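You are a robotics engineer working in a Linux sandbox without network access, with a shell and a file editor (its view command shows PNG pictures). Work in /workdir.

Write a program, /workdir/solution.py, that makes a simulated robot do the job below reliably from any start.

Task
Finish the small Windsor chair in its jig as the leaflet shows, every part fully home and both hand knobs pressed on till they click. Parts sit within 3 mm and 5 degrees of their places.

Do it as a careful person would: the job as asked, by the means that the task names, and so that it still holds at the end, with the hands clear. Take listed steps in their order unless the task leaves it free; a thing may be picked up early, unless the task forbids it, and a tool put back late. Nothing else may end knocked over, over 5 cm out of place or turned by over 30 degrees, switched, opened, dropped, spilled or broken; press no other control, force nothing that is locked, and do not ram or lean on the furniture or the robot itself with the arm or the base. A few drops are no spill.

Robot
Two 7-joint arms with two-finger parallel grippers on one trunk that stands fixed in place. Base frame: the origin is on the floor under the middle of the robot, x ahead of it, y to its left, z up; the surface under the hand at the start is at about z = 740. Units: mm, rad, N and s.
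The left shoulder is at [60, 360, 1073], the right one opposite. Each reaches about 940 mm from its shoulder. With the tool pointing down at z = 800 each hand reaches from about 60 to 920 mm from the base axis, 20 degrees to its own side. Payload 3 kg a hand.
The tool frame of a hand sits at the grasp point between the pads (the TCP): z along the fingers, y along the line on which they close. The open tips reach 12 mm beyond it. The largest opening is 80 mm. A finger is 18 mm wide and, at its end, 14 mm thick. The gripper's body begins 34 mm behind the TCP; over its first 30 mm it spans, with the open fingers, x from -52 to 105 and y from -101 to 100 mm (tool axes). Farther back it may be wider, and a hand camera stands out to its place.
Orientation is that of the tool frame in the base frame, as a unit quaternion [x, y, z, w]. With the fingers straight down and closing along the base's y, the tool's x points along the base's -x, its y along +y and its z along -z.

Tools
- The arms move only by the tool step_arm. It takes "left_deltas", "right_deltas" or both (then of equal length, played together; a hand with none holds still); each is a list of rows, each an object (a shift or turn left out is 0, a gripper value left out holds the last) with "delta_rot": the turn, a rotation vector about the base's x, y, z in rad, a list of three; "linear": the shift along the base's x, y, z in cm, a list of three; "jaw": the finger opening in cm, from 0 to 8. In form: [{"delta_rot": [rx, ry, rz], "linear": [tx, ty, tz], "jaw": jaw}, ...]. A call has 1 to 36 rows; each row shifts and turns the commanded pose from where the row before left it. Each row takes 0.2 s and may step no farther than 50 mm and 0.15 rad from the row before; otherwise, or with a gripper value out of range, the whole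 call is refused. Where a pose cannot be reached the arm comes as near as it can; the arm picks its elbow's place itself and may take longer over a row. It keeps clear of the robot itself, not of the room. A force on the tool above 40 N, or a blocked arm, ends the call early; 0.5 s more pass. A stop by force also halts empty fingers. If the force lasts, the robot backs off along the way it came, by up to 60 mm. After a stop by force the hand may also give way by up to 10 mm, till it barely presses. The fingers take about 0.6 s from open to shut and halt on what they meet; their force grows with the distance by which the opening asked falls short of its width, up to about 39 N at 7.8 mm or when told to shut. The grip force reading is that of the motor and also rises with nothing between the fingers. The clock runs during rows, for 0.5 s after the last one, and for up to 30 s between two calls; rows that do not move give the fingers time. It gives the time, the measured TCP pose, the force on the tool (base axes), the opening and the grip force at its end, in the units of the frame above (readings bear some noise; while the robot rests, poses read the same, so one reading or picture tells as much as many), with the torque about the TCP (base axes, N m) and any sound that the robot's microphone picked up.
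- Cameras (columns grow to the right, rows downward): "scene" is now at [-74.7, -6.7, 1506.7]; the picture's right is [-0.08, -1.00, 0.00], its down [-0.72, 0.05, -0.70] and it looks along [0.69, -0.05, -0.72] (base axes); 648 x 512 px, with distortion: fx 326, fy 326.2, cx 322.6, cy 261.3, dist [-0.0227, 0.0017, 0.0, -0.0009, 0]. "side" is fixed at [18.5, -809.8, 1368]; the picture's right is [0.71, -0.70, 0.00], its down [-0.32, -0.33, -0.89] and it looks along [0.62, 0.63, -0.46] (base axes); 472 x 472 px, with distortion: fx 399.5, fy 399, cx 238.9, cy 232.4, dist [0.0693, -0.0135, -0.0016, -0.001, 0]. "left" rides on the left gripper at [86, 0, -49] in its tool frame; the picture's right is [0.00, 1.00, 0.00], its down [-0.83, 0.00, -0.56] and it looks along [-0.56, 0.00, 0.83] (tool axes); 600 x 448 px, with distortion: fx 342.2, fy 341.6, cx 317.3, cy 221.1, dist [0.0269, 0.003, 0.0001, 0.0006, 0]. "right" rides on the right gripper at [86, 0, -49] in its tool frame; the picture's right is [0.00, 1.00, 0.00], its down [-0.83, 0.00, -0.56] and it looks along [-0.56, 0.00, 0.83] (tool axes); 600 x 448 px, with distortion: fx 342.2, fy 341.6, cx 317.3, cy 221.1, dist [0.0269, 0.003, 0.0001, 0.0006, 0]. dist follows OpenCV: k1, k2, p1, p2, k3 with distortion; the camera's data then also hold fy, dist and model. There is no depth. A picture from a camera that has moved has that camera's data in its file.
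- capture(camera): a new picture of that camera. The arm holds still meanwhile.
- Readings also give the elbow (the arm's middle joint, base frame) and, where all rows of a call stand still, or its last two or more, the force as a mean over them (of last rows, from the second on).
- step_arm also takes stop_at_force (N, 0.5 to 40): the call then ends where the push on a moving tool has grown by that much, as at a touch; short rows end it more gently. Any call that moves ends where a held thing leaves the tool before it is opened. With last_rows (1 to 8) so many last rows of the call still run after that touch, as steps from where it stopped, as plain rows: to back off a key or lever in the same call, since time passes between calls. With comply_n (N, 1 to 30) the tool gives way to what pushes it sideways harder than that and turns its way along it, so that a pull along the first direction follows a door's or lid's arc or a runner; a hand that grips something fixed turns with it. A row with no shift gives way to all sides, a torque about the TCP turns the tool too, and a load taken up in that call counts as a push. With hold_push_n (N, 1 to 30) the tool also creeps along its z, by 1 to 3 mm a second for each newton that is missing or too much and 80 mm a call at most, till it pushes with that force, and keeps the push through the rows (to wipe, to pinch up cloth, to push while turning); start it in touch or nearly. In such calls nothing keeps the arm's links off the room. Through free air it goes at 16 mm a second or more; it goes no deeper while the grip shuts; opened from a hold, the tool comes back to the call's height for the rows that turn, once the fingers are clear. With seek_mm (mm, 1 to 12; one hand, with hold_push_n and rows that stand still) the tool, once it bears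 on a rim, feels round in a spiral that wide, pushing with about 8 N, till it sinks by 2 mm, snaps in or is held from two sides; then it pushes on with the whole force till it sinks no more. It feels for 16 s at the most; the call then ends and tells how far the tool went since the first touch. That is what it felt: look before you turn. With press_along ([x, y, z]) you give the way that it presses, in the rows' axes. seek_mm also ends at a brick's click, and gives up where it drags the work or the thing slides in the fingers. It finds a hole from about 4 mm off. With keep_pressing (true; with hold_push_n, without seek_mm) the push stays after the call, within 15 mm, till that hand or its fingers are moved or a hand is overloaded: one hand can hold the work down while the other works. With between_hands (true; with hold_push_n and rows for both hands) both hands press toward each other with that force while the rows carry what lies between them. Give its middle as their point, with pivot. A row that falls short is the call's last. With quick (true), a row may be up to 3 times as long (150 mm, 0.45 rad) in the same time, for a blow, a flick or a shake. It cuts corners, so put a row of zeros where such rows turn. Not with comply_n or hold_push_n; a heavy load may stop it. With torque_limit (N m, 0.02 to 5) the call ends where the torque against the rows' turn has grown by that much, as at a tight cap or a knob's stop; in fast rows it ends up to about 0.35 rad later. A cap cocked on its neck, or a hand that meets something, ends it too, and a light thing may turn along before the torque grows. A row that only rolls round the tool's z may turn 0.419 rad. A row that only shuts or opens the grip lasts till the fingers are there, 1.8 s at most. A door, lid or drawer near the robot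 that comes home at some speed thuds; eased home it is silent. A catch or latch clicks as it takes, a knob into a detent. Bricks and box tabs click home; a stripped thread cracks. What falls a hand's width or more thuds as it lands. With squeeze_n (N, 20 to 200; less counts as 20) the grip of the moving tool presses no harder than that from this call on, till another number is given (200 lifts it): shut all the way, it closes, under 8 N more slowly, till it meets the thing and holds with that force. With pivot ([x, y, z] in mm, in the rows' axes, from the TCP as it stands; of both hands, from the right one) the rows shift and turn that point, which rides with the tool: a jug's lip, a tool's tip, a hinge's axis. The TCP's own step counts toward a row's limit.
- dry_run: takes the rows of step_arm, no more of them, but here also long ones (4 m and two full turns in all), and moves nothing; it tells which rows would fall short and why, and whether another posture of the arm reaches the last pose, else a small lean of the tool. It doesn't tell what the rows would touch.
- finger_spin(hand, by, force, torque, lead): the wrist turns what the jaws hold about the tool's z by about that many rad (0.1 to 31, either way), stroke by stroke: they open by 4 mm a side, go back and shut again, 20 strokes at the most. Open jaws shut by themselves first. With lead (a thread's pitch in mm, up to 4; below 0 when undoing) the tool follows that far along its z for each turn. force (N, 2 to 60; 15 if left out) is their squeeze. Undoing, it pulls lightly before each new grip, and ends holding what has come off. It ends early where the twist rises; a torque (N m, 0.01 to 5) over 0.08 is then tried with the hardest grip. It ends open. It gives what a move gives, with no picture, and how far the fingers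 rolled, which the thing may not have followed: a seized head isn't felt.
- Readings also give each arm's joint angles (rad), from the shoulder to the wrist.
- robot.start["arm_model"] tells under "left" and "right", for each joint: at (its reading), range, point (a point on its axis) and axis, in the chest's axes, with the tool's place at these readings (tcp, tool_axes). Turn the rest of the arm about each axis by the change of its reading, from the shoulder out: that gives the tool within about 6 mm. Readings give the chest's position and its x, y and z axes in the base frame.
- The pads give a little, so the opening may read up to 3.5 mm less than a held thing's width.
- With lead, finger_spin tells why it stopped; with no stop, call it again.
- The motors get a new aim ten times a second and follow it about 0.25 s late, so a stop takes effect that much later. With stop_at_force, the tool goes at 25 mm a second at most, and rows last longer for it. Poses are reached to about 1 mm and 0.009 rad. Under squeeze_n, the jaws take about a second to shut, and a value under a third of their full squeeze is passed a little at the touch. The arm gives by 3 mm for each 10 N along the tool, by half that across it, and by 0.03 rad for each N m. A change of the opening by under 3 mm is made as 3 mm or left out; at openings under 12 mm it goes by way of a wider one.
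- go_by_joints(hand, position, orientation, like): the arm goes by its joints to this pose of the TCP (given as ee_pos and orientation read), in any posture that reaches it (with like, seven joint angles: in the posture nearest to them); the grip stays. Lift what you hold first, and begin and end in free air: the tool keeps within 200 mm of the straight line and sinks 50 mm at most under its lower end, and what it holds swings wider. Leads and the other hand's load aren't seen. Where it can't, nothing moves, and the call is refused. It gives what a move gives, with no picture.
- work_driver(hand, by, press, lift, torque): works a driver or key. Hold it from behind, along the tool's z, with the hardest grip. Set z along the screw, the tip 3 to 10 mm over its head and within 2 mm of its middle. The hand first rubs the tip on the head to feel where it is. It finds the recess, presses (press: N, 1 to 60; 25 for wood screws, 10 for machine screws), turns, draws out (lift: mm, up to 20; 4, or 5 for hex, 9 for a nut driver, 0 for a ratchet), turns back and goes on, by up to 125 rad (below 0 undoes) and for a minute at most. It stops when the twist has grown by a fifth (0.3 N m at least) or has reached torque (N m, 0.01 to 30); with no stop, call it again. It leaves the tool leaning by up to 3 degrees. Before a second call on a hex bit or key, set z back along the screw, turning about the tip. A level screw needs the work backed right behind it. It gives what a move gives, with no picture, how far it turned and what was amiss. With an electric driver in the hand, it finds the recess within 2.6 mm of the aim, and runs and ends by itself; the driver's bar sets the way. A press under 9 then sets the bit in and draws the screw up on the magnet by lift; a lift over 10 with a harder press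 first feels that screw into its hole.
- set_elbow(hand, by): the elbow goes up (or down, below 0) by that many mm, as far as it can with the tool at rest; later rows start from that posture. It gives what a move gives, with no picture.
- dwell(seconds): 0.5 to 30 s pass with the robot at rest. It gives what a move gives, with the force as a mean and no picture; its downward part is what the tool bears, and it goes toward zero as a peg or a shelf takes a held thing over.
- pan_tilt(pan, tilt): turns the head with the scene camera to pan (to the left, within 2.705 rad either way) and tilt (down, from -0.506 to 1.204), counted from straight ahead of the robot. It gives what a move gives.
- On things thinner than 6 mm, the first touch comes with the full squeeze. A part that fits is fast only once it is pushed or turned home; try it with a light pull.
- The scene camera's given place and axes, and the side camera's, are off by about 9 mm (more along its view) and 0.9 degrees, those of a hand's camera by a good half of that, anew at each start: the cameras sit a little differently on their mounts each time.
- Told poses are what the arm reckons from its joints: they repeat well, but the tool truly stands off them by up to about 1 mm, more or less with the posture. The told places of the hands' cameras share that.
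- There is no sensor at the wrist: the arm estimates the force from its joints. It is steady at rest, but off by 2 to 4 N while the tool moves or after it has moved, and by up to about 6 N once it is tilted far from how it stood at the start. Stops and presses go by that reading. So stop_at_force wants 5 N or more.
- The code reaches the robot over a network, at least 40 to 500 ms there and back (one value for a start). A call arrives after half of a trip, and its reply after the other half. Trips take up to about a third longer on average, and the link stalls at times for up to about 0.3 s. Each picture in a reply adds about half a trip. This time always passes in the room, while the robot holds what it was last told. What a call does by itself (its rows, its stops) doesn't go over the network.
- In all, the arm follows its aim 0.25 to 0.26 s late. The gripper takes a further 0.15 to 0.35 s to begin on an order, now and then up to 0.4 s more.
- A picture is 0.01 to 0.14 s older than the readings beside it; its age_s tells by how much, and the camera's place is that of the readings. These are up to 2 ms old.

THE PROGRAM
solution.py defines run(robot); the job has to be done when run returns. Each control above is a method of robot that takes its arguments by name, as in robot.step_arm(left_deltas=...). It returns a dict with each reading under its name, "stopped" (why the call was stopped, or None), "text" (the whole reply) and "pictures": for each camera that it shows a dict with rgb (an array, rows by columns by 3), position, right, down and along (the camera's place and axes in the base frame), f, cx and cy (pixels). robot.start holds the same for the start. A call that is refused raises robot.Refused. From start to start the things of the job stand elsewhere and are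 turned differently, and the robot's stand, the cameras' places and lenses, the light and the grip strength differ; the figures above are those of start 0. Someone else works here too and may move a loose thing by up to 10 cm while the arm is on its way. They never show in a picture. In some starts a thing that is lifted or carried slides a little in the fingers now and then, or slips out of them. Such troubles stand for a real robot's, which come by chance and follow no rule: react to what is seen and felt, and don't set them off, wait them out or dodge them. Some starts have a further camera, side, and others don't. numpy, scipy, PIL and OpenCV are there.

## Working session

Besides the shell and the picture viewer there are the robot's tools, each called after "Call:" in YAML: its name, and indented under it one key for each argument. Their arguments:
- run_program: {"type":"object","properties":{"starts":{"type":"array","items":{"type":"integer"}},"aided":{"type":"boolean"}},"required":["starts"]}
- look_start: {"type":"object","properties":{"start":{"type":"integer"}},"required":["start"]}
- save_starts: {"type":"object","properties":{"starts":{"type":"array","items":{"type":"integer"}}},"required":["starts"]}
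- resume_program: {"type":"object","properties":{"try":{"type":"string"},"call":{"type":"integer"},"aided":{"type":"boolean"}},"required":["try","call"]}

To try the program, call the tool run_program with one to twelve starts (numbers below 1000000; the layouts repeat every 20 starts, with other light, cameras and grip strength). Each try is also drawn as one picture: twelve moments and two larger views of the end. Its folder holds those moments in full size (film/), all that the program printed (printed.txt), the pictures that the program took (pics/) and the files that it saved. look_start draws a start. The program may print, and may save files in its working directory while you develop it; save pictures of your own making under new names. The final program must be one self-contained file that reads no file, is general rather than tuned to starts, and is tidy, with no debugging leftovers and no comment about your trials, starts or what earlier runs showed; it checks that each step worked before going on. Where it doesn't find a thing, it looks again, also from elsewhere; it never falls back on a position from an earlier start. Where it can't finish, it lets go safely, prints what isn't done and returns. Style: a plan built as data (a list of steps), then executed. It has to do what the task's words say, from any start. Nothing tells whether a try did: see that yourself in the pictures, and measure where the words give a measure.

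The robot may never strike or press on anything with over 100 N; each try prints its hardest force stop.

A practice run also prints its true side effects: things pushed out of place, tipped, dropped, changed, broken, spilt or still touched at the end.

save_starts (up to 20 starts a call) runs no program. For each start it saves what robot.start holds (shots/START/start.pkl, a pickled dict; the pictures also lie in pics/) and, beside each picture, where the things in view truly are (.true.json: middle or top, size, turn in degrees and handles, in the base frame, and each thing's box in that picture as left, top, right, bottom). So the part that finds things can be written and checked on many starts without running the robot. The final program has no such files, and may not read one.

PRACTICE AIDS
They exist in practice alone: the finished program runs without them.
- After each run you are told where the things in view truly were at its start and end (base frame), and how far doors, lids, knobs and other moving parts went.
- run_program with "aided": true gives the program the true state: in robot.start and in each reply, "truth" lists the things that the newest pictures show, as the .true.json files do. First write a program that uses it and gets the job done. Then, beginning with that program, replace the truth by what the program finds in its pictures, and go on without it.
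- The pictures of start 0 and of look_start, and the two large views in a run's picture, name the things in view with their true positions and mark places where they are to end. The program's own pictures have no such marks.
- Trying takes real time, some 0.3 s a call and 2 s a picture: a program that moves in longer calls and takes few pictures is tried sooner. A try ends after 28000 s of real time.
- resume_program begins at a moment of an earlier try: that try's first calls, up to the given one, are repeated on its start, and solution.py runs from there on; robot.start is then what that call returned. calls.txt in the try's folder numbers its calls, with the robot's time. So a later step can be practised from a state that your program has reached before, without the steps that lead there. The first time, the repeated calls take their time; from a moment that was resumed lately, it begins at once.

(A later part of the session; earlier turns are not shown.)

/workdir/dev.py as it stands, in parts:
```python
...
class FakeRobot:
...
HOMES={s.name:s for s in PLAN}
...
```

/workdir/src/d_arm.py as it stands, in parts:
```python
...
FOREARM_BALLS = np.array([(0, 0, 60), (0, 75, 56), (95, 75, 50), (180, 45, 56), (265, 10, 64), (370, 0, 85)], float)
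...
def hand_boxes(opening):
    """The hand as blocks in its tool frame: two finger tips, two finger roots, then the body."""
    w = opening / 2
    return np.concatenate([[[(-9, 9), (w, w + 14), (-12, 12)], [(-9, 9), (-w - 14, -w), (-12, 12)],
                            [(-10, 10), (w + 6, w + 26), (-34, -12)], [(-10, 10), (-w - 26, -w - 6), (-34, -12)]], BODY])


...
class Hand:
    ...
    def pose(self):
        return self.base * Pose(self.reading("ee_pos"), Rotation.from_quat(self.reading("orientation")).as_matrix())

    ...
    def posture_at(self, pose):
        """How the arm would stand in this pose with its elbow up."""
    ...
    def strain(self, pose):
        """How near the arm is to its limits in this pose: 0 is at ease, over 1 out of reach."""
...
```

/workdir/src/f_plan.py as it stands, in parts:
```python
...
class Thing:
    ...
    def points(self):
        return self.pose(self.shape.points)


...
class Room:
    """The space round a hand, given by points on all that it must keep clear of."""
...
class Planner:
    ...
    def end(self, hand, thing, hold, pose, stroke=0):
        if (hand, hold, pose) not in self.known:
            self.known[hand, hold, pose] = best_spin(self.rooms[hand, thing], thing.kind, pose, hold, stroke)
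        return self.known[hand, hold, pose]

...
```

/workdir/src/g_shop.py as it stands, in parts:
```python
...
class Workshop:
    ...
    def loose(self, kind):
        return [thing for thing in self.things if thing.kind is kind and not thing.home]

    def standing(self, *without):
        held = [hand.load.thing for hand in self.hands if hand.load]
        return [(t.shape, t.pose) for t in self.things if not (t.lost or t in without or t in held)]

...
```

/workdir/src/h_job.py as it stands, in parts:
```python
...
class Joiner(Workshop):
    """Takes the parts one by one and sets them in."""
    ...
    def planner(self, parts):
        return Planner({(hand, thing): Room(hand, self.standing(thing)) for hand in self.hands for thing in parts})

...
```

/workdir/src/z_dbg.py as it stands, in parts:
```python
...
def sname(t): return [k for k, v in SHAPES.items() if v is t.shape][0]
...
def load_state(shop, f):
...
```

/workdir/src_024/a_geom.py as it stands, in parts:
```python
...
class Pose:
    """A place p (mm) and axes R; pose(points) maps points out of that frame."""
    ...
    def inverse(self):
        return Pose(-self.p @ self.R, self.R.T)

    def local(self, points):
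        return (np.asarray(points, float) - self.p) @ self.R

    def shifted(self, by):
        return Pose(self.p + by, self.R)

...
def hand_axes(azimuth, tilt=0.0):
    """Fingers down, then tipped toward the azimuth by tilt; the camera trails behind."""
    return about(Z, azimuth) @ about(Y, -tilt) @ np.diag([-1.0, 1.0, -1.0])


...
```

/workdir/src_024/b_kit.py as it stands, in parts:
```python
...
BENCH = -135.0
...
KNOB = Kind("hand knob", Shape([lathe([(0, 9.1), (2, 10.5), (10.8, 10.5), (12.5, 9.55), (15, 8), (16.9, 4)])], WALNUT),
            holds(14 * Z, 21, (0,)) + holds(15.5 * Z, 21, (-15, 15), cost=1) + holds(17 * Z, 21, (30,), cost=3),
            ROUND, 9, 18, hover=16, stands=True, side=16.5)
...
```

Call:
run_program:
  starts: [208,209,210,211,212,213,214,215,216,217,218,219]

```text
start 208: the program ran to its end; ended at 597 s after 407 calls; force stops 0; side effects: none; picture: runs/025_start208/film.png
truly, at the start (base frame, mm): long spindle middle [558.0, 395.0, 835.0], turned -83.0 degrees; long spindle middle [564.0, 351.0, 835.0], turned -83.0 degrees; long spindle middle [570.0, 306.0, 835.0], turned -83.0 degrees; long spindle middle [576.0, 262.0, 835.0], turned -83.0 degrees; long spindle middle [582.0, 217.0, 835.0], turned -83.0 degrees; short spindle middle [507.0, 366.0, 789.0], turned -83.0 degrees; short spindle middle [513.0, 321.0, 789.0], turned -83.0 degrees; short spindle middle [518.0, 277.0, 789.0], turned -83.0 degrees; short spindle middle [524.0, 232.0, 789.0], turned -83.0 degrees; arm post middle [455.0, 337.0, 793.0], turned -83.0 degrees; arm post middle [467.0, 247.0, 793.0], turned -83.0 degrees; bent arm rail middle [613.0, -265.0, 749.0], turned 95.0 degrees; curved crest rail middle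 [391.0, -397.0, 755.0], turned 3.0 degrees; walnut leg wedge middle [352.0, 324.0, 759.0], turned -93.0 degrees; walnut leg wedge middle [350.0, 284.0, 759.0], turned -93.0 degrees; walnut leg wedge middle [347.0, 244.0, 759.0], turned -93.0 degrees
truly, at the end (base frame, mm): long spindle middle [595.0, 57.0, 946.0], turned -116.0 degrees; long spindle middle [611.0, 30.0, 946.0], turned -161.0 degrees; long spindle middle [616.0, 0.0, 946.0], turned 177.0 degrees; long spindle middle [611.0, -30.0, 946.0], turned 160.0 degrees; long spindle middle [595.0, -56.0, 946.0], turned -80.0 degrees; short spindle middle [534.0, 184.0, 746.0], turned -80.0 degrees; short spindle middle [512.0, 321.0, 789.0], turned -83.0 degrees; short spindle middle [518.0, 277.0, 789.0], turned -83.0 degrees; short spindle middle [524.0, 232.0, 789.0], turned -83.0 degrees; arm post middle [455.0, 337.0, 793.0], turned -83.0 degrees; arm post middle [467.0, 247.0, 793.0], turned -83.0 degrees; bent arm rail middle [613.0, -265.0, 749.0], turned 95.0 degrees; curved crest rail middle [391.0, -397.0, 755.0], turned 3.0 degrees; walnut leg wedge middle [470.0, 52.0, 878.0], turned -89.0 degrees; walnut leg wedge middle [470.0, -52.0, 878.0], turned -90.0 degrees; walnut leg wedge middle [554.0, 36.0, 877.0], turned -90.0 degrees
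short spindle 1 of 4: the short spindle slipped out of the fingers
TROUBLE short spindle 1 of 4 neither hand can take the short spindle to its place

start 209: the program ran to its end; ended at 804 s after 618 calls; force stops 0; side effects: none; picture: runs/025_start209/film.png
truly, at the start (base frame, mm): long spindle middle [640.0, 347.0, 835.0], turned -88.0 degrees; long spindle middle [641.0, 302.0, 835.0], turned -88.0 degrees; long spindle middle [643.0, 257.0, 835.0], turned -88.0 degrees; long spindle middle [644.0, 212.0, 835.0], turned -88.0 degrees; long spindle middle [645.0, 167.0, 835.0], turned -88.0 degrees; short spindle middle [586.0, 323.0, 789.0], turned -88.0 degrees; short spindle middle [587.0, 278.0, 789.0], turned -88.0 degrees; short spindle middle [588.0, 233.0, 789.0], turned -88.0 degrees; short spindle middle [589.0, 188.0, 789.0], turned -88.0 degrees; arm post middle [531.0, 299.0, 793.0], turned -88.0 degrees; arm post middle [534.0, 209.0, 793.0], turned -88.0 degrees; bent arm rail middle [646.0, -298.0, 758.0], turned -85.0 degrees; curved crest rail middle [484.0, -372.0, 755.0], turned -93.0 degrees; walnut leg wedge middle [449.0, 308.0, 759.0], turned -106.0 degrees; walnut leg wedge middle [438.0, 269.0, 759.0], turned -106.0 degrees; walnut leg wedge middle [427.0, 231.0, 759.0], turned -106.0 degrees
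truly, at the end (base frame, mm): long spindle middle [645.0, 7.0, 946.0], turned -116.0 degrees; long spindle middle [661.0, -20.0, 946.0], turned -158.0 degrees; long spindle middle [666.0, -50.0, 946.0], turned -179.0 degrees; long spindle middle [661.0, -80.0, 946.0], turned 172.0 degrees; long spindle middle [646.0, -106.0, 946.0], turned -159.0 degrees; short spindle middle [618.0, -128.0, 900.0], turned 34.0 degrees; short spindle middle [618.0, 29.0, 900.0], turned -9.0 degrees; short spindle middle [584.0, 38.0, 900.0], turned -112.0 degrees; short spindle middle [584.0, -138.0, 900.0], turned -39.0 degrees; arm post middle [542.0, 38.0, 904.0], turned -110.0 degrees; arm post middle [542.0, -138.0, 904.0], turned -98.0 degrees; bent arm rail middle [599.0, -50.0, 937.0], turned -90.0 degrees; curved crest rail middle [484.0, -372.0, 755.0], turned -93.0 degrees; walnut leg wedge middle [520.0, 2.0, 878.0], turned -90.0 degrees; walnut leg wedge middle [520.0, -102.0, 878.0], turned -90.0 degrees; walnut leg wedge middle [604.0, -14.0, 877.0], turned -90.0 degrees
TROUBLE hand knob 2 of 2 neither hand can take the hand knob to its place

start 210: the program ran to its end; ended at 1057 s after 675 calls; force stops 0; side effects: none; picture: runs/025_start210/film.png
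truly, at the start (base frame, mm): long spindle middle [685.0, 253.0, 835.0], turned -99.0 degrees; long spindle middle [678.0, 209.0, 835.0], turned -99.0 degrees; long spindle middle [671.0, 164.0, 835.0], turned -99.0 degrees; long spindle middle [665.0, 120.0, 835.0], turned -99.0 degrees; long spindle middle [658.0, 75.0, 835.0], turned -99.0 degrees; short spindle middle [627.0, 239.0, 789.0], turned -99.0 degrees; short spindle middle [620.0, 195.0, 789.0], turned -99.0 degrees; short spindle middle [614.0, 150.0, 789.0], turned -99.0 degrees; short spindle middle [607.0, 106.0, 789.0], turned -99.0 degrees; arm post middle [569.0, 225.0, 793.0], turned -99.0 degrees; arm post middle [556.0, 136.0, 793.0], turned -99.0 degrees; bent arm rail middle [605.0, -422.0, 752.0], turned -171.0 degrees; curved crest rail middle [441.0, -397.0, 755.0], turned -92.0 degrees; walnut leg wedge middle [426.0, 281.0, 759.0], turned -127.0 degrees; walnut leg wedge middle [401.0, 249.0, 759.0], turned -127.0 degrees; walnut leg wedge middle [377.0, 218.0, 759.0], turned -127.0 degrees
truly, at the end (base frame, mm): long spindle middle [596.0, -43.0, 946.0], turned -127.0 degrees; long spindle middle [611.0, -70.0, 946.0], turned -161.0 degrees; long spindle middle [617.0, -100.0, 946.0], turned 179.0 degrees; long spindle middle [611.0, -130.0, 946.0], turned 158.0 degrees; long spindle middle [596.0, -156.0, 946.0], turned -160.0 degrees; short spindle middle [568.0, -178.0, 900.0], turned 25.0 degrees; short spindle middle [568.0, -22.0, 900.0], turned -20.0 degrees; short spindle middle [535.0, -12.0, 900.0], turned -119.0 degrees; short spindle middle [534.0, -188.0, 900.0], turned -38.0 degrees; arm post middle [492.0, -12.0, 904.0], turned -128.0 degrees; arm post middle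 [492.0, -188.0, 904.0], turned -99.0 degrees; bent arm rail middle [550.0, -100.0, 937.0], turned -90.0 degrees; curved crest rail middle [599.0, -100.0, 1035.0], turned -90.0 degrees; walnut leg wedge middle [470.0, -48.0, 878.0], turned -90.0 degrees; walnut leg wedge middle [470.0, -152.0, 878.0], turned -90.0 degrees; walnut leg wedge middle [554.0, -64.0, 877.0], turned -90.0 degrees
DONE

start 211: the program ran to its end; ended at 892 s after 655 calls; force stops 0; side effects: none; picture: runs/025_start211/film.png
truly, at the start (base frame, mm): long spindle middle [735.0, 253.0, 835.0], turned -92.0 degrees; long spindle middle [734.0, 208.0, 835.0], turned -92.0 degrees; long spindle middle [732.0, 163.0, 835.0], turned -92.0 degrees; long spindle middle [731.0, 118.0, 835.0], turned -92.0 degrees; long spindle middle [730.0, 73.0, 835.0], turned -92.0 degrees; short spindle middle [679.0, 232.0, 789.0], turned -92.0 degrees; short spindle middle [678.0, 187.0, 789.0], turned -92.0 degrees; short spindle middle [677.0, 142.0, 789.0], turned -92.0 degrees; short spindle middle [676.0, 97.0, 789.0], turned -92.0 degrees; arm post middle [624.0, 211.0, 793.0], turned -92.0 degrees; arm post middle [621.0, 121.0, 793.0], turned -92.0 degrees; bent arm rail middle [694.0, -383.0, 749.0], turned 60.0 degrees; curved crest rail middle [464.0, -330.0, 755.0], turned -93.0 degrees; walnut leg wedge middle [498.0, 271.0, 759.0], turned -88.0 degrees; walnut leg wedge middle [499.0, 231.0, 759.0], turned -88.0 degrees; walnut leg wedge middle [500.0, 191.0, 759.0], turned -88.0 degrees
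truly, at the end (base frame, mm): long spindle middle [710.0, -71.0, 946.0], turned -125.0 degrees; long spindle middle [695.0, -44.0, 946.0], turned -116.0 degrees; long spindle middle [716.0, -101.0, 946.0], turned -172.0 degrees; long spindle middle [710.0, -131.0, 946.0], turned -179.0 degrees; long spindle middle [695.0, -157.0, 946.0], turned -139.0 degrees; short spindle middle [667.0, -179.0, 900.0], turned 3.0 degrees; short spindle middle [668.0, -22.0, 900.0], turned -3.0 degrees; short spindle middle [633.0, -188.0, 900.0], turned -9.0 degrees; arm post middle [591.0, -12.0, 904.0], turned -111.0 degrees; arm post middle [591.0, -188.0, 905.0], turned -94.0 degrees; bent arm rail middle [649.0, -100.0, 937.0], turned -90.0 degrees; curved crest rail middle [698.0, -101.0, 1035.0], turned -90.0 degrees; walnut leg wedge middle [653.0, -64.0, 877.0], turned -90.0 degrees; walnut leg wedge middle [569.0, -48.0, 878.0], turned -90.0 degrees; walnut leg wedge middle [569.0, -152.0, 878.0], turned -89.0 degrees; walnut leg wedge middle [653.0, -136.0, 877.0], turned -90.0 degrees
DONE

start 212: the program ran to its end; ended at 1025 s after 680 calls; force stops 0; side effects: none; picture: runs/025_start212/film.png
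truly, at the start (base frame, mm): long spindle middle [611.0, 227.0, 835.0], turned -93.0 degrees; long spindle middle [609.0, 182.0, 835.0], turned -93.0 degrees; long spindle middle [606.0, 137.0, 835.0], turned -93.0 degrees; long spindle middle [604.0, 92.0, 835.0], turned -93.0 degrees; long spindle middle [601.0, 47.0, 835.0], turned -93.0 degrees; short spindle middle [555.0, 208.0, 789.0], turned -93.0 degrees; short spindle middle [553.0, 163.0, 789.0], turned -93.0 degrees; short spindle middle [550.0, 118.0, 789.0], turned -93.0 degrees; short spindle middle [548.0, 73.0, 789.0], turned -93.0 degrees; arm post middle [499.0, 188.0, 793.0], turned -93.0 degrees; arm post middle [494.0, 98.0, 793.0], turned -93.0 degrees; bent arm rail middle [609.0, -470.0, 754.0], turned 88.0 degrees; curved crest rail middle [411.0, -515.0, 755.0], turned 146.0 degrees; walnut leg wedge middle [389.0, 130.0, 759.0], turned -85.0 degrees; walnut leg wedge middle [392.0, 90.0, 759.0], turned -85.0 degrees; walnut leg wedge middle [396.0, 50.0, 759.0], turned -85.0 degrees
truly, at the end (base frame, mm): long spindle middle [661.0, -120.0, 946.0], turned -120.0 degrees; long spindle middle [646.0, -93.0, 946.0], turned -120.0 degrees; long spindle middle [667.0, -150.0, 946.0], turned -167.0 degrees; long spindle middle [661.0, -180.0, 946.0], turned -97.0 degrees; long spindle middle [646.0, -206.0, 946.0], turned -139.0 degrees; short spindle middle [618.0, -228.0, 900.0], turned 6.0 degrees; short spindle middle [618.0, -72.0, 900.0], turned -15.0 degrees; short spindle middle [585.0, -238.0, 900.0], turned -14.0 degrees; short spindle middle [585.0, -62.0, 900.0], turned -83.0 degrees; arm post middle [542.0, -62.0, 904.0], turned -113.0 degrees; arm post middle [542.0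, -238.0, 904.0], turned -101.0 degrees; bent arm rail middle [600.0, -150.0, 937.0], turned -90.0 degrees; curved crest rail middle [649.0, -150.0, 1035.0], turned -90.0 degrees; walnut leg wedge middle [520.0, -98.0, 878.0], turned -90.0 degrees; walnut leg wedge middle [520.0, -202.0, 878.0], turned -90.0 degrees; walnut leg wedge middle [604.0, -114.0, 877.0], turned -90.0 degrees
DONE

start 213: the program ran to its end; ended at 882 s after 667 calls; force stops 0; side effects: none; picture: runs/025_start213/film.png
truly, at the start (base frame, mm): long spindle middle [664.0, 256.0, 835.0], turned -104.0 degrees; long spindle middle [653.0, 212.0, 835.0], turned -104.0 degrees; long spindle middle [642.0, 169.0, 835.0], turned -104.0 degrees; long spindle middle [631.0, 125.0, 835.0], turned -104.0 degrees; long spindle middle [620.0, 81.0, 835.0], turned -104.0 degrees; short spindle middle [605.0, 247.0, 789.0], turned -104.0 degrees; short spindle middle [594.0, 204.0, 789.0], turned -104.0 degrees; short spindle middle [584.0, 160.0, 789.0], turned -104.0 degrees; short spindle middle [573.0, 116.0, 789.0], turned -104.0 degrees; arm post middle [547.0, 239.0, 793.0], turned -104.0 degrees; arm post middle [525.0, 152.0, 793.0], turned -104.0 degrees; bent arm rail middle [621.0, -368.0, 758.0], turned -88.0 degrees; curved crest rail middle [435.0, -495.0, 755.0], turned -165.0 degrees; walnut leg wedge middle [417.0, 284.0, 759.0], turned -93.0 degrees; walnut leg wedge middle [415.0, 244.0, 759.0], turned -93.0 degrees; walnut leg wedge middle [412.0, 204.0, 759.0], turned -93.0 degrees
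truly, at the end (base frame, mm): long spindle middle [647.0, -44.0, 946.0], turned -123.0 degrees; long spindle middle [661.0, -71.0, 946.0], turned -165.0 degrees; long spindle middle [666.0, -101.0, 946.0], turned -163.0 degrees; long spindle middle [661.0, -131.0, 946.0], turned 168.0 degrees; long spindle middle [645.0, -157.0, 946.0], turned -151.0 degrees; short spindle middle [618.0, -179.0, 900.0], turned 28.0 degrees; short spindle middle [618.0, -22.0, 900.0], turned -3.0 degrees; short spindle middle [584.0, -188.0, 900.0], turned -8.0 degrees; short spindle middle [585.0, -13.0, 900.0], turned -88.0 degrees; arm post middle [542.0, -12.0, 905.0], turned -132.0 degrees; arm post middle [542.0, -188.0, 904.0], turned -102.0 degrees; bent arm rail middle [599.0, -100.0, 937.0], turned -90.0 degrees; curved crest rail middle [649.0, -101.0, 1035.0], turned -92.0 degrees; walnut leg wedge middle [520.0, -49.0, 878.0], turned -90.0 degrees; walnut leg wedge middle [520.0, -153.0, 878.0], turned -90.0 degrees; walnut leg wedge middle [604.0, -65.0, 877.0], turned -90.0 degrees
DONE

start 214: the program ran to its end; ended at 919 s after 637 calls; force stops 0; side effects: none; picture: runs/025_start214/film.png
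truly, at the start (base frame, mm): long spindle middle [543.0, 323.0, 835.0], turned -88.0 degrees; long spindle middle [545.0, 278.0, 835.0], turned -88.0 degrees; long spindle middle [546.0, 233.0, 835.0], turned -88.0 degrees; long spindle middle [548.0, 188.0, 835.0], turned -88.0 degrees; long spindle middle [549.0, 143.0, 835.0], turned -88.0 degrees; short spindle middle [489.0, 298.0, 789.0], turned -88.0 degrees; short spindle middle [491.0, 253.0, 789.0], turned -88.0 degrees; short spindle middle [492.0, 208.0, 789.0], turned -88.0 degrees; short spindle middle [494.0, 164.0, 789.0], turned -88.0 degrees; arm post middle [435.0, 274.0, 793.0], turned -88.0 degrees; arm post middle [438.0, 184.0, 793.0], turned -88.0 degrees; bent arm rail middle [592.0, -384.0, 756.0], turned 173.0 degrees; curved crest rail middle [421.0, -296.0, 755.0], turned -74.0 degrees; walnut leg wedge middle [338.0, 286.0, 759.0], turned -73.0 degrees; walnut leg wedge middle [349.0, 247.0, 759.0], turned -73.0 degrees; walnut leg wedge middle [361.0, 209.0, 759.0], turned -73.0 degrees
truly, at the end (base frame, mm): long spindle middle [611.0, -80.0, 946.0], turned -135.0 degrees; long spindle middle [616.0, -50.0, 946.0], turned -120.0 degrees; long spindle middle [611.0, -20.0, 946.0], turned -94.0 degrees; long spindle middle [595.0, 7.0, 946.0], turned -102.0 degrees; long spindle middle [595.0, -107.0, 946.0], turned -79.0 degrees; short spindle middle [568.0, -128.0, 900.0], turned 26.0 degrees; short spindle middle [568.0, 28.0, 900.0], turned 1.0 degrees; short spindle middle [534.0, 38.0, 900.0], turned -121.0 degrees; short spindle middle [534.0, -138.0, 900.0], turned -36.0 degrees; arm post middle [492.0, 38.0, 905.0], turned -109.0 degrees; arm post middle [492.0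, -138.0, 904.0], turned -100.0 degrees; bent arm rail middle [549.0, -50.0, 937.0], turned -90.0 degrees; curved crest rail middle [421.0, -296.0, 755.0], turned -74.0 degrees; walnut leg wedge middle [470.0, 2.0, 878.0], turned -90.0 degrees; walnut leg wedge middle [470.0, -102.0, 878.0], turned -90.0 degrees; walnut leg wedge middle [554.0, -86.0, 878.0], turned -90.0 degrees
arm rail: the arm rail isn't where it was
TROUBLE hand knob 2 of 2 neither hand can take the hand knob to its place

start 215: the program ran to its end; ended at 556 s after 379 calls; force stops 0; side effects: none; picture: runs/025_start215/film.png
truly, at the start (base frame, mm): long spindle middle [500.0, 433.0, 835.0], turned -68.0 degrees; long spindle middle [517.0, 391.0, 835.0], turned -68.0 degrees; long spindle middle [533.0, 349.0, 835.0], turned -68.0 degrees; long spindle middle [550.0, 308.0, 835.0], turned -68.0 degrees; long spindle middle [567.0, 266.0, 835.0], turned -68.0 degrees; short spindle middle [457.0, 392.0, 789.0], turned -68.0 degrees; short spindle middle [474.0, 350.0, 789.0], turned -68.0 degrees; short spindle middle [491.0, 308.0, 789.0], turned -68.0 degrees; short spindle middle [507.0, 266.0, 789.0], turned -68.0 degrees; arm post middle [415.0, 350.0, 793.0], turned -68.0 degrees; arm post middle [448.0, 267.0, 793.0], turned -68.0 degrees; bent arm rail middle [534.0, -245.0, 758.0], turned -93.0 degrees; curved crest rail middle [334.0, -166.0, 755.0], turned -62.0 degrees; walnut leg wedge middle [306.0, 420.0, 759.0], turned -88.0 degrees; walnut leg wedge middle [307.0, 380.0, 759.0], turned -88.0 degrees; walnut leg wedge middle [308.0, 340.0, 759.0], turned -88.0 degrees
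truly, at the end (base frame, mm): long spindle middle [500.0, 433.0, 835.0], turned -68.0 degrees; long spindle middle [517.0, 391.0, 835.0], turned -68.0 degrees; long spindle middle [533.0, 349.0, 835.0], turned -68.0 degrees; long spindle middle [550.0, 308.0, 835.0], turned -68.0 degrees; long spindle middle [567.0, 266.0, 835.0], turned -68.0 degrees; short spindle middle [457.0, 392.0, 789.0], turned -68.0 degrees; short spindle middle [474.0, 350.0, 789.0], turned -68.0 degrees; short spindle middle [491.0, 308.0, 789.0], turned -68.0 degrees; short spindle middle [507.0, 266.0, 789.0], turned -68.0 degrees; arm post middle [415.0, 350.0, 793.0], turned -68.0 degrees; arm post middle [448.0, 267.0, 793.0], turned -68.0 degrees; bent arm rail middle [534.0, -245.0, 758.0], turned -93.0 degrees; curved crest rail middle [334.0, -166.0, 755.0], turned -62.0 degrees; walnut leg wedge middle [306.0, 420.0, 759.0], turned -88.0 degrees; walnut leg wedge middle [307.0, 380.0, 759.0], turned -88.0 degrees; walnut leg wedge middle [342.0, 297.0, 742.0], turned -88.0 degrees
wedge 2 of 4: the wedge slipped out of the fingers
wedge 2 of 4: the wedge isn't where it was
TROUBLE wedge 2 of 4 the wedge isn't to be seen anywhere

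start 216: the program ran to its end; ended at 847 s after 665 calls; force stops 0; side effects: none; picture: runs/025_start216/film.png
truly, at the start (base frame, mm): long spindle middle [579.0, 332.0, 835.0], turned -75.0 degrees; long spindle middle [591.0, 289.0, 835.0], turned -75.0 degrees; long spindle middle [602.0, 245.0, 835.0], turned -75.0 degrees; long spindle middle [614.0, 202.0, 835.0], turned -75.0 degrees; long spindle middle [625.0, 158.0, 835.0], turned -75.0 degrees; short spindle middle [532.0, 296.0, 789.0], turned -75.0 degrees; short spindle middle [543.0, 253.0, 789.0], turned -75.0 degrees; short spindle middle [555.0, 209.0, 789.0], turned -75.0 degrees; short spindle middle [566.0, 166.0, 789.0], turned -75.0 degrees; arm post middle [484.0, 260.0, 793.0], turned -75.0 degrees; arm post middle [508.0, 174.0, 793.0], turned -75.0 degrees; bent arm rail middle [655.0, -363.0, 751.0], turned -128.0 degrees; curved crest rail middle [485.0, -330.0, 755.0], turned -90.0 degrees; walnut leg wedge middle [408.0, 323.0, 759.0], turned -90.0 degrees; walnut leg wedge middle [408.0, 283.0, 759.0], turned -90.0 degrees; walnut hand knob middle [439.0, -199.0, 748.0], turned 125.0 degrees
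truly, at the end (base frame, mm): long spindle middle [645.0, -106.0, 946.0], turned -97.0 degrees; long spindle middle [660.0, -80.0, 946.0], turned -141.0 degrees; long spindle middle [665.0, -50.0, 946.0], turned -120.0 degrees; long spindle middle [660.0, -20.0, 946.0], turned -98.0 degrees; long spindle middle [645.0, 7.0, 946.0], turned -86.0 degrees; short spindle middle [617.0, -128.0, 900.0], turned 33.0 degrees; short spindle middle [617.0, 29.0, 900.0], turned -8.0 degrees; short spindle middle [583.0, -138.0, 900.0], turned -1.0 degrees; short spindle middle [583.0, 38.0, 900.0], turned -75.0 degrees; arm post middle [541.0, 38.0, 904.0], turned -91.0 degrees; arm post middle [541.0, -138.0, 904.0], turned -77.0 degrees; bent arm rail middle [598.0, -50.0, 937.0], turned -90.0 degrees; curved crest rail middle [648.0, -50.0, 1035.0], turned -90.0 degrees; walnut leg wedge middle [604.0, -14.0, 878.0], turned -90.0 degrees; walnut leg wedge middle [519.0, 2.0, 878.0], turned -90.0 degrees; walnut leg wedge middle [519.0, -102.0, 878.0], turned -90.0 degrees
hand knob 2 of 2: the right hand can't reach down there
DONE

start 217: the program ran to its end; ended at 881 s after 599 calls; force stops 0; side effects: none; picture: runs/025_start217/film.png
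truly, at the start (base frame, mm): long spindle middle [786.0, 404.0, 835.0], turned -89.0 degrees; long spindle middle [788.0, 359.0, 835.0], turned -89.0 degrees; long spindle middle [789.0, 314.0, 835.0], turned -89.0 degrees; long spindle middle [790.0, 269.0, 835.0], turned -89.0 degrees; long spindle middle [791.0, 224.0, 835.0], turned -89.0 degrees; short spindle middle [732.0, 380.0, 789.0], turned -89.0 degrees; short spindle middle [733.0, 335.0, 789.0], turned -89.0 degrees; short spindle middle [734.0, 290.0, 789.0], turned -89.0 degrees; short spindle middle [735.0, 245.0, 789.0], turned -89.0 degrees; arm post middle [678.0, 356.0, 793.0], turned -89.0 degrees; arm post middle [680.0, 266.0, 793.0], turned -89.0 degrees; bent arm rail middle [790.0, -284.0, 752.0], turned 39.0 degrees; curved crest rail middle [509.0, -249.0, 755.0], turned -91.0 degrees; walnut leg wedge middle [609.0, 350.0, 759.0], turned -109.0 degrees; walnut leg wedge middle [596.0, 312.0, 759.0], turned -109.0 degrees; walnut leg wedge middle [583.0, 274.0, 759.0], turned -109.0 degrees
truly, at the end (base frame, mm): long spindle middle [745.0, 57.0, 946.0], turned -114.0 degrees; long spindle middle [760.0, 30.0, 946.0], turned -144.0 degrees; long spindle middle [765.0, 0.0, 946.0], turned -163.0 degrees; long spindle middle [760.0, -30.0, 946.0], turned 180.0 degrees; long spindle middle [745.0, -56.0, 946.0], turned -131.0 degrees; short spindle middle [718.0, -78.0, 900.0], turned 25.0 degrees; short spindle middle [683.0, 88.0, 900.0], turned -109.0 degrees; short spindle middle [684.0, -88.0, 900.0], turned -7.0 degrees; short spindle middle [717.0, 78.0, 900.0], turned 158.0 degrees; arm post middle [641.0, 88.0, 905.0], turned -120.0 degrees; arm post middle [642.0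, -88.0, 905.0], turned -93.0 degrees; bent arm rail middle [698.0, 0.0, 937.0], turned -90.0 degrees; curved crest rail middle [509.0, -249.0, 755.0], turned -91.0 degrees; walnut leg wedge middle [619.0, 51.0, 878.0], turned -90.0 degrees; walnut leg wedge middle [619.0, -53.0, 878.0], turned -90.0 degrees; walnut leg wedge middle [703.0, 36.0, 877.0], turned -90.0 degrees
TROUBLE hand knob 2 of 2 neither hand can take the hand knob to its place

start 218: the program ran to its end; ended at 788 s after 605 calls; force stops 0; side effects: none; picture: runs/025_start218/film.png
truly, at the start (base frame, mm): long spindle middle [606.0, 326.0, 835.0], turned -114.0 degrees; long spindle middle [588.0, 285.0, 835.0], turned -114.0 degrees; long spindle middle [570.0, 244.0, 835.0], turned -114.0 degrees; long spindle middle [551.0, 203.0, 835.0], turned -114.0 degrees; long spindle middle [533.0, 162.0, 835.0], turned -114.0 degrees; short spindle middle [547.0, 328.0, 789.0], turned -114.0 degrees; short spindle middle [529.0, 287.0, 789.0], turned -114.0 degrees; short spindle middle [510.0, 246.0, 789.0], turned -114.0 degrees; short spindle middle [492.0, 205.0, 789.0], turned -114.0 degrees; arm post middle [488.0, 330.0, 793.0], turned -114.0 degrees; arm post middle [451.0, 248.0, 793.0], turned -114.0 degrees; bent arm rail middle [557.0, -279.0, 758.0], turned -95.0 degrees; curved crest rail middle [348.0, -169.0, 755.0], turned -92.0 degrees; walnut leg wedge middle [359.0, 298.0, 759.0], turned -99.0 degrees; walnut leg wedge middle [353.0, 259.0, 759.0], turned -99.0 degrees; walnut leg wedge middle [346.0, 219.0, 759.0], turned -99.0 degrees
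truly, at the end (base frame, mm): long spindle middle [596.0, 56.0, 946.0], turned -139.0 degrees; long spindle middle [611.0, 30.0, 946.0], turned -164.0 degrees; long spindle middle [616.0, 0.0, 946.0], turned 176.0 degrees; long spindle middle [611.0, -30.0, 946.0], turned 154.0 degrees; long spindle middle [596.0, -57.0, 946.0], turned -158.0 degrees; short spindle middle [568.0, -79.0, 900.0], turned 39.0 degrees; short spindle middle [568.0, 78.0, 900.0], turned -1.0 degrees; short spindle middle [534.0, 88.0, 900.0], turned -121.0 degrees; short spindle middle [534.0, -88.0, 900.0], turned -39.0 degrees; arm post middle [492.0, -88.0, 904.0], turned -167.0 degrees; arm post middle [492.0, 88.0, 904.0], turned -131.0 degrees; bent arm rail middle [549.0, 0.0, 937.0], turned -90.0 degrees; curved crest rail middle [348.0, -169.0, 755.0], turned -92.0 degrees; walnut leg wedge middle [470.0, 52.0, 878.0], turned -90.0 degrees; walnut leg wedge middle [470.0, -52.0, 878.0], turned -90.0 degrees; walnut leg wedge middle [554.0, 36.0, 877.0], turned -90.0 degrees
TROUBLE hand knob 2 of 2 neither hand can take the hand knob to its place

start 219: the program ran to its end; ended at 718 s after 559 calls; force stops 0; side effects: none; picture: runs/025_start219/film.png
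truly, at the start (base frame, mm): long spindle middle [640.0, 261.0, 835.0], turned -101.0 degrees; long spindle middle [631.0, 217.0, 835.0], turned -101.0 degrees; long spindle middle [623.0, 173.0, 835.0], turned -101.0 degrees; long spindle middle [614.0, 129.0, 835.0], turned -101.0 degrees; long spindle middle [605.0, 85.0, 835.0], turned -101.0 degrees; short spindle middle [582.0, 250.0, 789.0], turned -101.0 degrees; short spindle middle [573.0, 206.0, 789.0], turned -101.0 degrees; short spindle middle [564.0, 162.0, 789.0], turned -101.0 degrees; short spindle middle [556.0, 118.0, 789.0], turned -101.0 degrees; arm post middle [523.0, 239.0, 793.0], turned -101.0 degrees; arm post middle [506.0, 150.0, 793.0], turned -101.0 degrees; bent arm rail middle [533.0, -424.0, 758.0], turned -75.0 degrees; curved crest rail middle [360.0, -305.0, 755.0], turned -93.0 degrees; walnut leg wedge middle [383.0, 220.0, 759.0], turned -96.0 degrees; walnut hand knob middle [390.0, -89.0, 748.0], turned -29.0 degrees; walnut hand knob middle [540.0, -266.0, 748.0], turned 79.0 degrees
truly, at the end (base frame, mm): long spindle middle [595.0, -44.0, 946.0], turned -130.0 degrees; long spindle middle [611.0, -70.0, 946.0], turned -162.0 degrees; long spindle middle [616.0, -100.0, 946.0], turned 180.0 degrees; long spindle middle [610.0, -130.0, 946.0], turned 150.0 degrees; long spindle middle [595.0, -157.0, 946.0], turned -163.0 degrees; short spindle middle [568.0, -179.0, 900.0], turned 30.0 degrees; short spindle middle [568.0, -22.0, 900.0], turned -14.0 degrees; short spindle middle [534.0, -12.0, 900.0], turned -117.0 degrees; short spindle middle [534.0, -188.0, 900.0], turned -42.0 degrees; arm post middle [492.0, -12.0, 904.0], turned -129.0 degrees; arm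 post middle [492.0, -188.0, 904.0], turned -96.0 degrees; bent arm rail middle [549.0, -100.0, 937.0], turned -90.0 degrees; curved crest rail middle [360.0, -305.0, 755.0], turned -93.0 degrees; walnut leg wedge middle [470.0, -48.0, 878.0], turned -90.0 degrees; walnut leg wedge middle [470.0, -152.0, 878.0], turned -90.0 degrees; walnut leg wedge middle [554.0, -136.0, 877.0], turned -90.0 degrees
TROUBLE hand knob 1 of 2 neither hand can take the hand knob to its place
```

```bash
cd /workdir && for s in 209 214 217 218 219; do echo "-- $s"; grep -n "knob" runs/025_start$s/log.txt | cut -c1-170 | tail -5; tail -3 runs/025_start$s/log.txt | cut -c1-100| grep STATE; done; diff src_022/f_plan.py src/f_plan.py | head -60; diff src_022/b_kit.py src/b_kit.py | grep -i knob
```

```text
-- 209
277:[584 729s cpu88] inspect hand knob 0.85 [-147.7 -197.9 -135. ] yaw 3.2 lean [-0. -0.] [-0.1  0.  -0. ] ['p580', 'p584']
278:[584 729s cpu89] == hand knob 1 of 2 left cost 1.25 tilt 0 [ 0.  0. 14.] az -67 -10 
308:<run_path>.Hopeless: neither hand can take the hand knob to its place
[612 763s cpu122] STATE 99
-- 214
284:[604 846s cpu104] inspect hand knob 0.72 [-158.8 -100.3 -135. ] yaw 3.0 lean [ 0. -0.] [ 0.58 -0.08 -0.  ] ['p600', 'p604']
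285:[604 846s cpu105] == hand knob 1 of 2 left cost 1.43 tilt 0 [ 0.  0. 14.] az -7 -20 
314:<run_path>.Hopeless: neither hand can take the hand knob to its place
[632 882s cpu134] STATE 99
-- 217
272:[565 807s cpu92] inspect hand knob 0.90 [-172.8   13.9 -135. ] yaw 0.8 lean [ 0. -0.] [0.28 0.3  0.  ] ['p562', 'p565']
273:[565 807s cpu92] == hand knob 1 of 2 left cost 0.81 tilt 0 [ 0.  0. 14.] az -29 -10 
302:<run_path>.Hopeless: neither hand can take the hand knob to its place
-- 218
270:[574 716s cpu93] inspect hand knob 0.86 [ -79.4 -262.1 -135. ] yaw 5.1 lean [-0. -0.] [ 0.01 -0.78 -0.  ] ['p571', 'p574']
271:[574 716s cpu93] == hand knob 1 of 2 left cost 1.26 tilt 0 [ 0.  0. 14.] az -55 -10 
300:<run_path>.Hopeless: neither hand can take the hand knob to its place
[599 747s cpu129] STATE 99
-- 219
286:<run_path>.Hopeless: neither hand can take the hand knob to its place
[555 681s cpu124] STATE 99
5a6
> AWKWARD = 5.0
10c11
<     """Something on the bench. Parts have a kind, and a holder while they belong in the rack or the block."""
---
>     """Something on the bench. Parts have a kind, and a holder and a slot in it while they belong in the rack or the block."""
14a16
>     slot: Pose = None
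17a20,25
>     fallen: bool = False
>     upturned: bool = False
> 
>     @property
>     def points(self):
>         return self.pose(self.shape.points)
27a36
>     final: bool
64c73
<         """How far the hand and forearm stay from everything; the fingers need less room, so their gap counts more."""
---
>         """How far the hand and forearm stay from everything; the fingers need less room, and next to none below."""
66a76
>         middles[:4] += 4 * pose.R[2]
71c81
<         gaps = np.minimum(np.sqrt((outside ** 2).sum(2).min(0, initial=1e4)), lowest - BENCH + 4)
---
>         gaps = np.minimum(np.sqrt((outside ** 2).sum(2).min(0, initial=1e4)), lowest - BENCH)
157,178c167,204
< def plan_grasp(rooms, home):
<     """The best way to take a part to its home; rooms holds a room for each (hand, part) that may be used."""
<     ends, found = {}, {}
< 
<     def both_ends(option):
<         hand, thing, hold = option
<         if (hand, hold) not in ends:
<             ends[hand, hold] = best_spin(rooms[hand, thing], thing.kind, home, hold, thing.kind.stroke)
<         placing, goal = ends[hand, hold]
<         if goal is None:
<             return np.inf
<         taking, start = best_spin(rooms[hand, thing], thing.kind, thing.pose, hold, 0)
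<         found[option] = Grasp(hand, thing, hold, start, goal)
<         return placing + taking
< 
<     options = [(hold.cost + np.linalg.norm(thing.pose.p - home.p) / 1000 + 0.5 * (hand.sign * thing.pose.p[1] < 0),
<                 (hand, thing, hold)) for hand, thing in rooms for hold in thing.kind.holds]
<     cost, option = cheapest(options, both_ends)
<     if option is None:
<         raise Blocked("neither hand can take the part to its place")
<     found[option].cost = cost  #D
<     return found[option]
---
> class Planner:
>     """Chooses among hands, parts and holds; rooms holds a room for each (hand, part) that may be used."""
> 
>     def __init__(self, rooms):
>         self.rooms, self.known = rooms, {}
> 
>     def end(self, hand, thing, hold, pose, stroke=0):
>         if (hand, hold, pose) not in self.known:
>             self.known[hand, hold, pose] = best_spin(self.rooms[hand, thing], thing.kind, pose, hold, stroke)
```

```bash
cd /workdir && cat > t.py <<'E'
from dev import *
for s in (209,214,217,218,219):
    f=sorted(glob.glob(f'runs/025_start{s}/state*.pkl'))[-1]
    sh=Joiner(FakeRobot()); load_state(sh,f)
    ks=sh.loose(KNOB); print('--',s,f[-12:],[np.round(k.pose.p) for k in ks], 'seat',sh.hands[0].base.inverse().p)
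    step=HOMES['hand knob 2 of 2' if len(ks)==1 else 'hand knob 1 of 2']
    pl=sh.planner(ks)
    for h in sh.hands:
        for t in ks:
            print(h.side,'home',[round(pl.end(h,t,hold,step.home,9)[0],1) for hold in KNOB.holds],'take',[round(pl.end(h,t,hold,t.pose)[0],1) for hold in KNOB.holds])
    t=ks[0]
    print([(sname(o),round(cKDTree(o.points[:,:2]).query(t.pose.p[:2])[0])) for o in sh.things if o is not t and cKDTree(o.points[:,:2]).query(t.pose.p[:2])[0]<110])
E
python t.py; grep -h "== hand knob" runs/022_*/log.txt runs/025_*/log.txt | cut -d= -f3 | sort | cut -c1-70 | awk '{print $3,$6,$8,$10,$NF}' | tr '\n' ';'
```

```text
-- 209 state612.pkl [array([-20., -88.,  68.]), array([-122.,   26., -135.])] seat [562.38 -49.76 875.21]
left home [0.1, np.float64(0.2), 0.1, np.float64(0.0), np.float64(0.1), np.float64(0.2), inf, inf] take [0.1, np.float64(0.2), 0.1, np.float64(0.0), np.float64(0.1), np.float64(0.2), inf, inf]
left home [0.1, np.float64(0.2), 0.1, np.float64(0.0), np.float64(0.1), np.float64(0.2), inf, inf] take [inf, inf, inf, inf, inf, inf, inf, inf]
right home [0.0, 0.0, 0.0, np.float64(0.0), np.float64(0.1), np.float64(0.2), inf, inf] take [0.0, 0.0, 0.0, np.float64(0.0), np.float64(0.1), np.float64(0.2), inf, inf]
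right home [0.0, 0.0, 0.0, np.float64(0.0), np.float64(0.1), np.float64(0.2), inf, inf] take [inf, inf, inf, inf, inf, inf, inf, inf]
[('SEAT', 1), ('JIG', 4), ('RAIL', 2), ('WEDGE', 35), ('WEDGE', 75), ('LONG', 102), ('SHORT', 36), ('SHORT', 71), ('POST', 0), ('REST', 89)]
-- 214 state632.pkl [array([  65., -164., -135.]), array([-20., -88.,  68.])] seat [513.15 -49.38 875.78]
left home [np.float64(0.4), np.float64(0.4), np.float64(0.3), np.float64(0.3), np.float64(0.4), np.float64(0.5), inf, inf] take [inf, inf, inf, inf, inf, inf, inf, inf]
left home [np.float64(0.4), np.float64(0.4), np.float64(0.3), np.float64(0.3), np.float64(0.4), np.float64(0.5), inf, inf] take [np.float64(0.1), np.float64(0.1), np.float64(0.1), np.float64(0.0), np.float64(0.1), np.float64(0.2), inf, inf]
right home [np.float64(0.3), np.float64(0.3), np.float64(0.3), np.float64(0.4), np.float64(0.5), np.float64(0.6), inf, inf] take [inf, inf, inf, inf, inf, inf, inf, inf]
right home [np.float64(0.3), np.float64(0.3), np.float64(0.3), np.float64(0.4), np.float64(0.5), np.float64(0.6), inf, inf] take [0.0, 0.0, 0.0, np.float64(0.1), np.float64(0.2), 0.2, inf, inf]
[('SEAT', 66), ('JIG', 42), ('RAIL', 73), ('LONG', 103), ('SHORT', 81), ('SHORT', 80), ('POST', 105), ('REST', 43), ('KNOB', 103)]
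-- 217 state591.pkl [array([-20., -88.,  68.]), array([ -30., -151., -135.])] seat [661.58  -0.59 875.01]
left home [np.float64(0.1), np.float64(1.0), 0.1, np.float64(0.0), np.float64(0.1), np.float64(0.1), inf, inf] take [np.float64(0.1), np.float64(1.0), 0.1, np.float64(0.0), np.float64(0.1), np.float64(0.1), inf, inf]
left home [np.float64(0.1), np.float64(1.0), 0.1, np.float64(0.0), np.float64(0.1), np.float64(0.1), inf, inf] take [inf, inf, inf, inf, inf, inf, inf, inf]
right home [0.0, 0.0, 0.0, 0.0, np.float64(0.1), 0.2, inf, inf] take [0.0, 0.0, 0.0, 0.0, np.float64(0.1), 0.2, inf, inf]
right home [0.0, 0.0, 0.0, 0.0, np.float64(0.1), 0.2, inf, inf] take [inf, inf, inf, inf, inf, inf, inf, inf]
[('SEAT', 1), ('JIG', 4), ('RAIL', 2), ('WEDGE', 75), ('WEDGE', 35), ('LONG', 102), ('SHORT', 36), ('SHORT', 71), ('POST', 0), ('KNOB', 53)]
-- 218 state599.pkl [array([-127.,   38., -135.]), array([-20., -88.,  68.])] seat [512.14   0.36 875.46]
left home [np.float64(0.3), np.float64(0.3), np.float64(0.3), np.float64(0.3), np.float64(0.4), np.float64(0.6), inf, inf] take [inf, inf, inf, inf, inf, inf, inf, inf]
left home [np.float64(0.3), np.float64(0.3), np.float64(0.3), np.float64(0.3), np.float64(0.4), np.float64(0.6), inf, inf] take [0.1, np.float64(0.1), 0.1, np.float64(0.0), np.float64(0.1), 0.2, inf, inf]
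right home [np.float64(0.3), np.float64(0.3), np.float64(0.3), np.float64(0.3), np.float64(0.5), np.float64(0.6), inf, inf] take [inf, inf, inf, inf, inf, inf, inf, inf]
right home [np.float64(0.3), np.float64(0.3), np.float64(0.3), np.float64(0.3), np.float64(0.5), np.float64(0.6), inf, inf] take [0.0, np.float64(0.0), 0.0, 0.0, np.float64(0.2), np.float64(0.2), inf, inf]
[('SEAT', 43), ('JIG', 30), ('RAIL', 99), ('WEDGE', 83), ('POST', 109)]
-- 219 state555.pkl [array([-123.,   10., -135.]), array([  27., -167., -135.])] seat [ 512.29 -100.02  875.15]
left home [np.float64(0.1), np.float64(0.3), np.float64(0.1), np.float64(0.0), np.float64(0.1), 0.2, inf, inf] take [inf, inf, inf, inf, inf, inf, inf, inf]
left home [np.float64(0.1), np.float64(0.3), np.float64(0.1), np.float64(0.0), np.float64(0.1), 0.2, inf, inf] take [inf, inf, inf, inf, inf, inf, inf, inf]
right home [0.0, 0.0, np.float64(0.1), np.float64(0.2), np.float64(0.2), np.float64(0.2), inf, inf] take [inf, inf, inf, inf, inf, inf, inf, inf]
right home [0.0, 0.0, np.float64(0.1), np.float64(0.2), np.float64(0.2), np.float64(0.2), inf, inf] take [inf, inf, inf, inf, inf, inf, inf, inf]
[('SEAT', 39), ('JIG', 26), ('WEDGE', 85), ('WEDGE', 96)]
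1 left 0.81 0 -10;1 left 1.03 0 0;1 left 1.25 0 -10;1 left 1.26 0 -10;1 left 1.43 0 -20;1 left 1.48 0 0;1 left 1.94 0 0;1 left 2.15 15 -20;1 left 2.40 15 0;1 left 6.71 30 0;1 right 0.64 0 10;1 right 0.82 0 0;1 right 0.83 0 10;1 right 0.83 0 0;1 right 0.87 0 10;1 right 1.09 0 0;1 right 1.10 0 0;1 right 1.22 0 0;1 right 1.78 0 0;1 right 1.84 0 10;2 left 1.43 0 -10;2 left 1.56 0 0;2 left 2.71 15 -10;2 left 3.13 15 0;2 left 4.31 15 0;2 left 6.70 30 0;2 right 1.05 0 10;2 right 1.18 0 0;2 right 1.27 0 0;2 right 1.47 0 0;2 right 2.17 15 10;2 right 2.38 15 10;2 right 2.53 15 10;2 right 2.71 15 0;2 right 2.74 15 0;2 right 2.77 15 0;2 right 6.83 30 0;
```

```bash
cd /workdir && cat > t.py <<'E'
from dev import *
def gaps(room,pose,opening):
    boxes=hand_boxes(opening); middles,halves=boxes.mean(2),np.diff(boxes)[...,0]/2
    lowest=pose(middles)[:,2]-halves@np.abs(pose.R[2]); q=pose.local(room.points)
    o=np.sqrt((np.maximum(np.abs(q[:,None]-middles)-halves,0)**2).sum(2))
    g=o.min(0); k=4+g[4:].argmin()
    arm=room.tree.query(room.hand.posture_at(pose).centres)[0]-FOREARM_BALLS[:,2]
    return g[:4].min(),g[k],k-4,room.points[o[:,k].argmin()],(lowest-BENCH)[4:].min(),arm.min()
for s in (209,214,217,218,219):
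    f=sorted(glob.glob(f'runs/025_start{s}/state*.pkl'))[-1]
    sh=Joiner(FakeRobot()); load_state(sh,f)
    for t in sh.loose(KNOB):
        if t.pose.p[2]>0: continue
        print('--',s,np.round(t.pose.p))
        for tilt in (0,10,15,20,25,30):
            best=[]
            for h in sh.hands:
                room=Room(h,sh.standing(t))
                for az in range(0,360,10):
                    tool=Pose(t.pose.p+16*Z,hand_axes(az,tilt))
                    if h.strain(tool)<1:
                        G=[gaps(room,tool.shifted(z*Z),33) for z in (0,20,40)]
                        g=min(G,key=lambda g:min(2.5*g[0],g[1],g[5]-10)); best.append((min(2.5*g[0],g[1],g[5]-10),h.side,az,g,G[0][4]))
            b=max(best,key=lambda b:b[0]); print(tilt,'gap %.1f'%b[0],b[1],b[2],'fingers %.0f body %.0f box %d'%b[3][:3],np.round(b[3][3]),'arm %.0f'%b[3][5],'bench %.1f'%b[4])
E
python t.py
```

```text
-- 209 [-122.   26. -135.]
0 gap 0.0 left 0 fingers 16 body 0 box 5 [-84.   0. -10.] arm 76 bench 50.0
10 gap 0.0 left 0 fingers 21 body 0 box 2 [-84.  11. -24.] arm 88 bench 43.4
15 gap 0.0 left 0 fingers 39 body 0 box 2 [-84.  11. -24.] arm 94 bench 33.2
20 gap 2.9 left 0 fingers 40 body 3 box 2 [-84.  11. -19.] arm 89 bench 22.9
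25 gap 7.4 left 0 fingers 40 body 7 box 2 [-84.  11. -19.] arm 89 bench 12.5
30 gap 12.9 left 0 fingers 40 body 13 box 2 [-84.  11. -14.] arm 93 bench 2.2
-- 214 [  65. -164. -135.]
0 gap -39.9 right 160 fingers 10 body 0 box 0 [ 79. -75. -83.] arm -30 bench 50.0
10 gap 0.0 right 0 fingers 11 body 0 box 0 [ 61. -63. -67.] arm 15 bench 43.4
15 gap 0.0 right 0 fingers 11 body 0 box 0 [ 61. -63. -67.] arm 58 bench 33.2
20 gap 0.0 right 0 fingers 11 body 0 box 0 [ 61. -63. -67.] arm 94 bench 22.9
25 gap 9.2 right 110 fingers 19 body 26 box 0 [  50. -205. -124.] arm 19 bench 12.5
30 gap 23.5 right 120 fingers 15 body 23 box 0 [  58. -207. -124.] arm 34 bench 2.2
-- 217 [ -30. -151. -135.]
0 gap 0.0 right 0 fingers 0 body 0 box 0 [-51. -85. -80.] arm 47 bench 50.0
10 gap 0.0 left 0 fingers 0 body 0 box 0 [-59. -88. -70.] arm 21 bench 43.4
15 gap 0.6 right 100 fingers 39 body 1 box 2 [ -24. -108.  -24.] arm 46 bench 33.2
20 gap 5.5 right 90 fingers 41 body 5 box 2 [ -47. -110.  -19.] arm 45 bench 22.9
25 gap 6.2 right 90 fingers 16 body 17 box 0 [-144. -192. -107.] arm 16 bench 12.5
30 gap 12.2 right 90 fingers 15 body 15 box 0 [-144. -192. -107.] arm 22 bench 2.2
-- 218 [-127.   38. -135.]
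0 gap 0.0 left 0 fingers 21 body 0 box 5 [-84.  17. -10.] arm 81 bench 50.0
10 gap 0.0 left 0 fingers 40 body 0 box 2 [-84.  22. -24.] arm 94 bench 43.4
15 gap 2.6 left 0 fingers 41 body 3 box 2 [-84.  22. -24.] arm 83 bench 33.2
20 gap 7.7 left 0 fingers 41 body 8 box 2 [-84.  22. -19.] arm 78 bench 22.9
25 gap 12.6 left 0 fingers 41 body 13 box 2 [-84.  22. -19.] arm 80 bench 12.5
30 gap 18.0 left 0 fingers 40 body 18 box 2 [-84.  22. -14.] arm 88 bench 2.2
-- 219 [-123.   10. -135.]
0 gap 0.0 left 0 fingers 17 body 0 box 5 [-84. -11. -10.] arm 69 bench 50.0
10 gap 0.0 left 0 fingers 21 body 0 box 2 [-84.  -6. -24.] arm 81 bench 43.4
15 gap 0.0 left 0 fingers 39 body 0 box 2 [-84.  -6. -24.] arm 87 bench 33.2
20 gap 3.7 left 0 fingers 40 body 4 box 2 [-84.  -6. -19.] arm 86 bench 22.9
25 gap 8.3 left 0 fingers 40 body 8 box 2 [-84.  -6. -19.] arm 88 bench 12.5
30 gap 13.7 left 0 fingers 41 body 14 box 2 [-84.  -6. -14.] arm 94 bench 2.2
-- 219 [  27. -167. -135.]
0 gap -22.1 right 160 fingers 13 body 0 box 1 [  17. -105.  -24.] arm -12 bench 50.0
10 gap 0.0 right 0 fingers 14 body 0 box 1 [-22. -98. -24.] arm 40 bench 43.4
15 gap 0.0 right 0 fingers 14 body 0 box 1 [ -30. -109.  -24.] arm 94 bench 33.2
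20 gap 0.0 right 0 fingers 14 body 0 box 1 [-38. -89. -24.] arm 89 bench 22.9
25 gap 5.8 right 90 fingers 31 body 24 box 3 [  56. -307. -124.] arm 16 bench 12.5
30 gap 22.0 right 80 fingers 26 body 22 box 3 [ -30. -288. -130.] arm 33 bench 2.2
```

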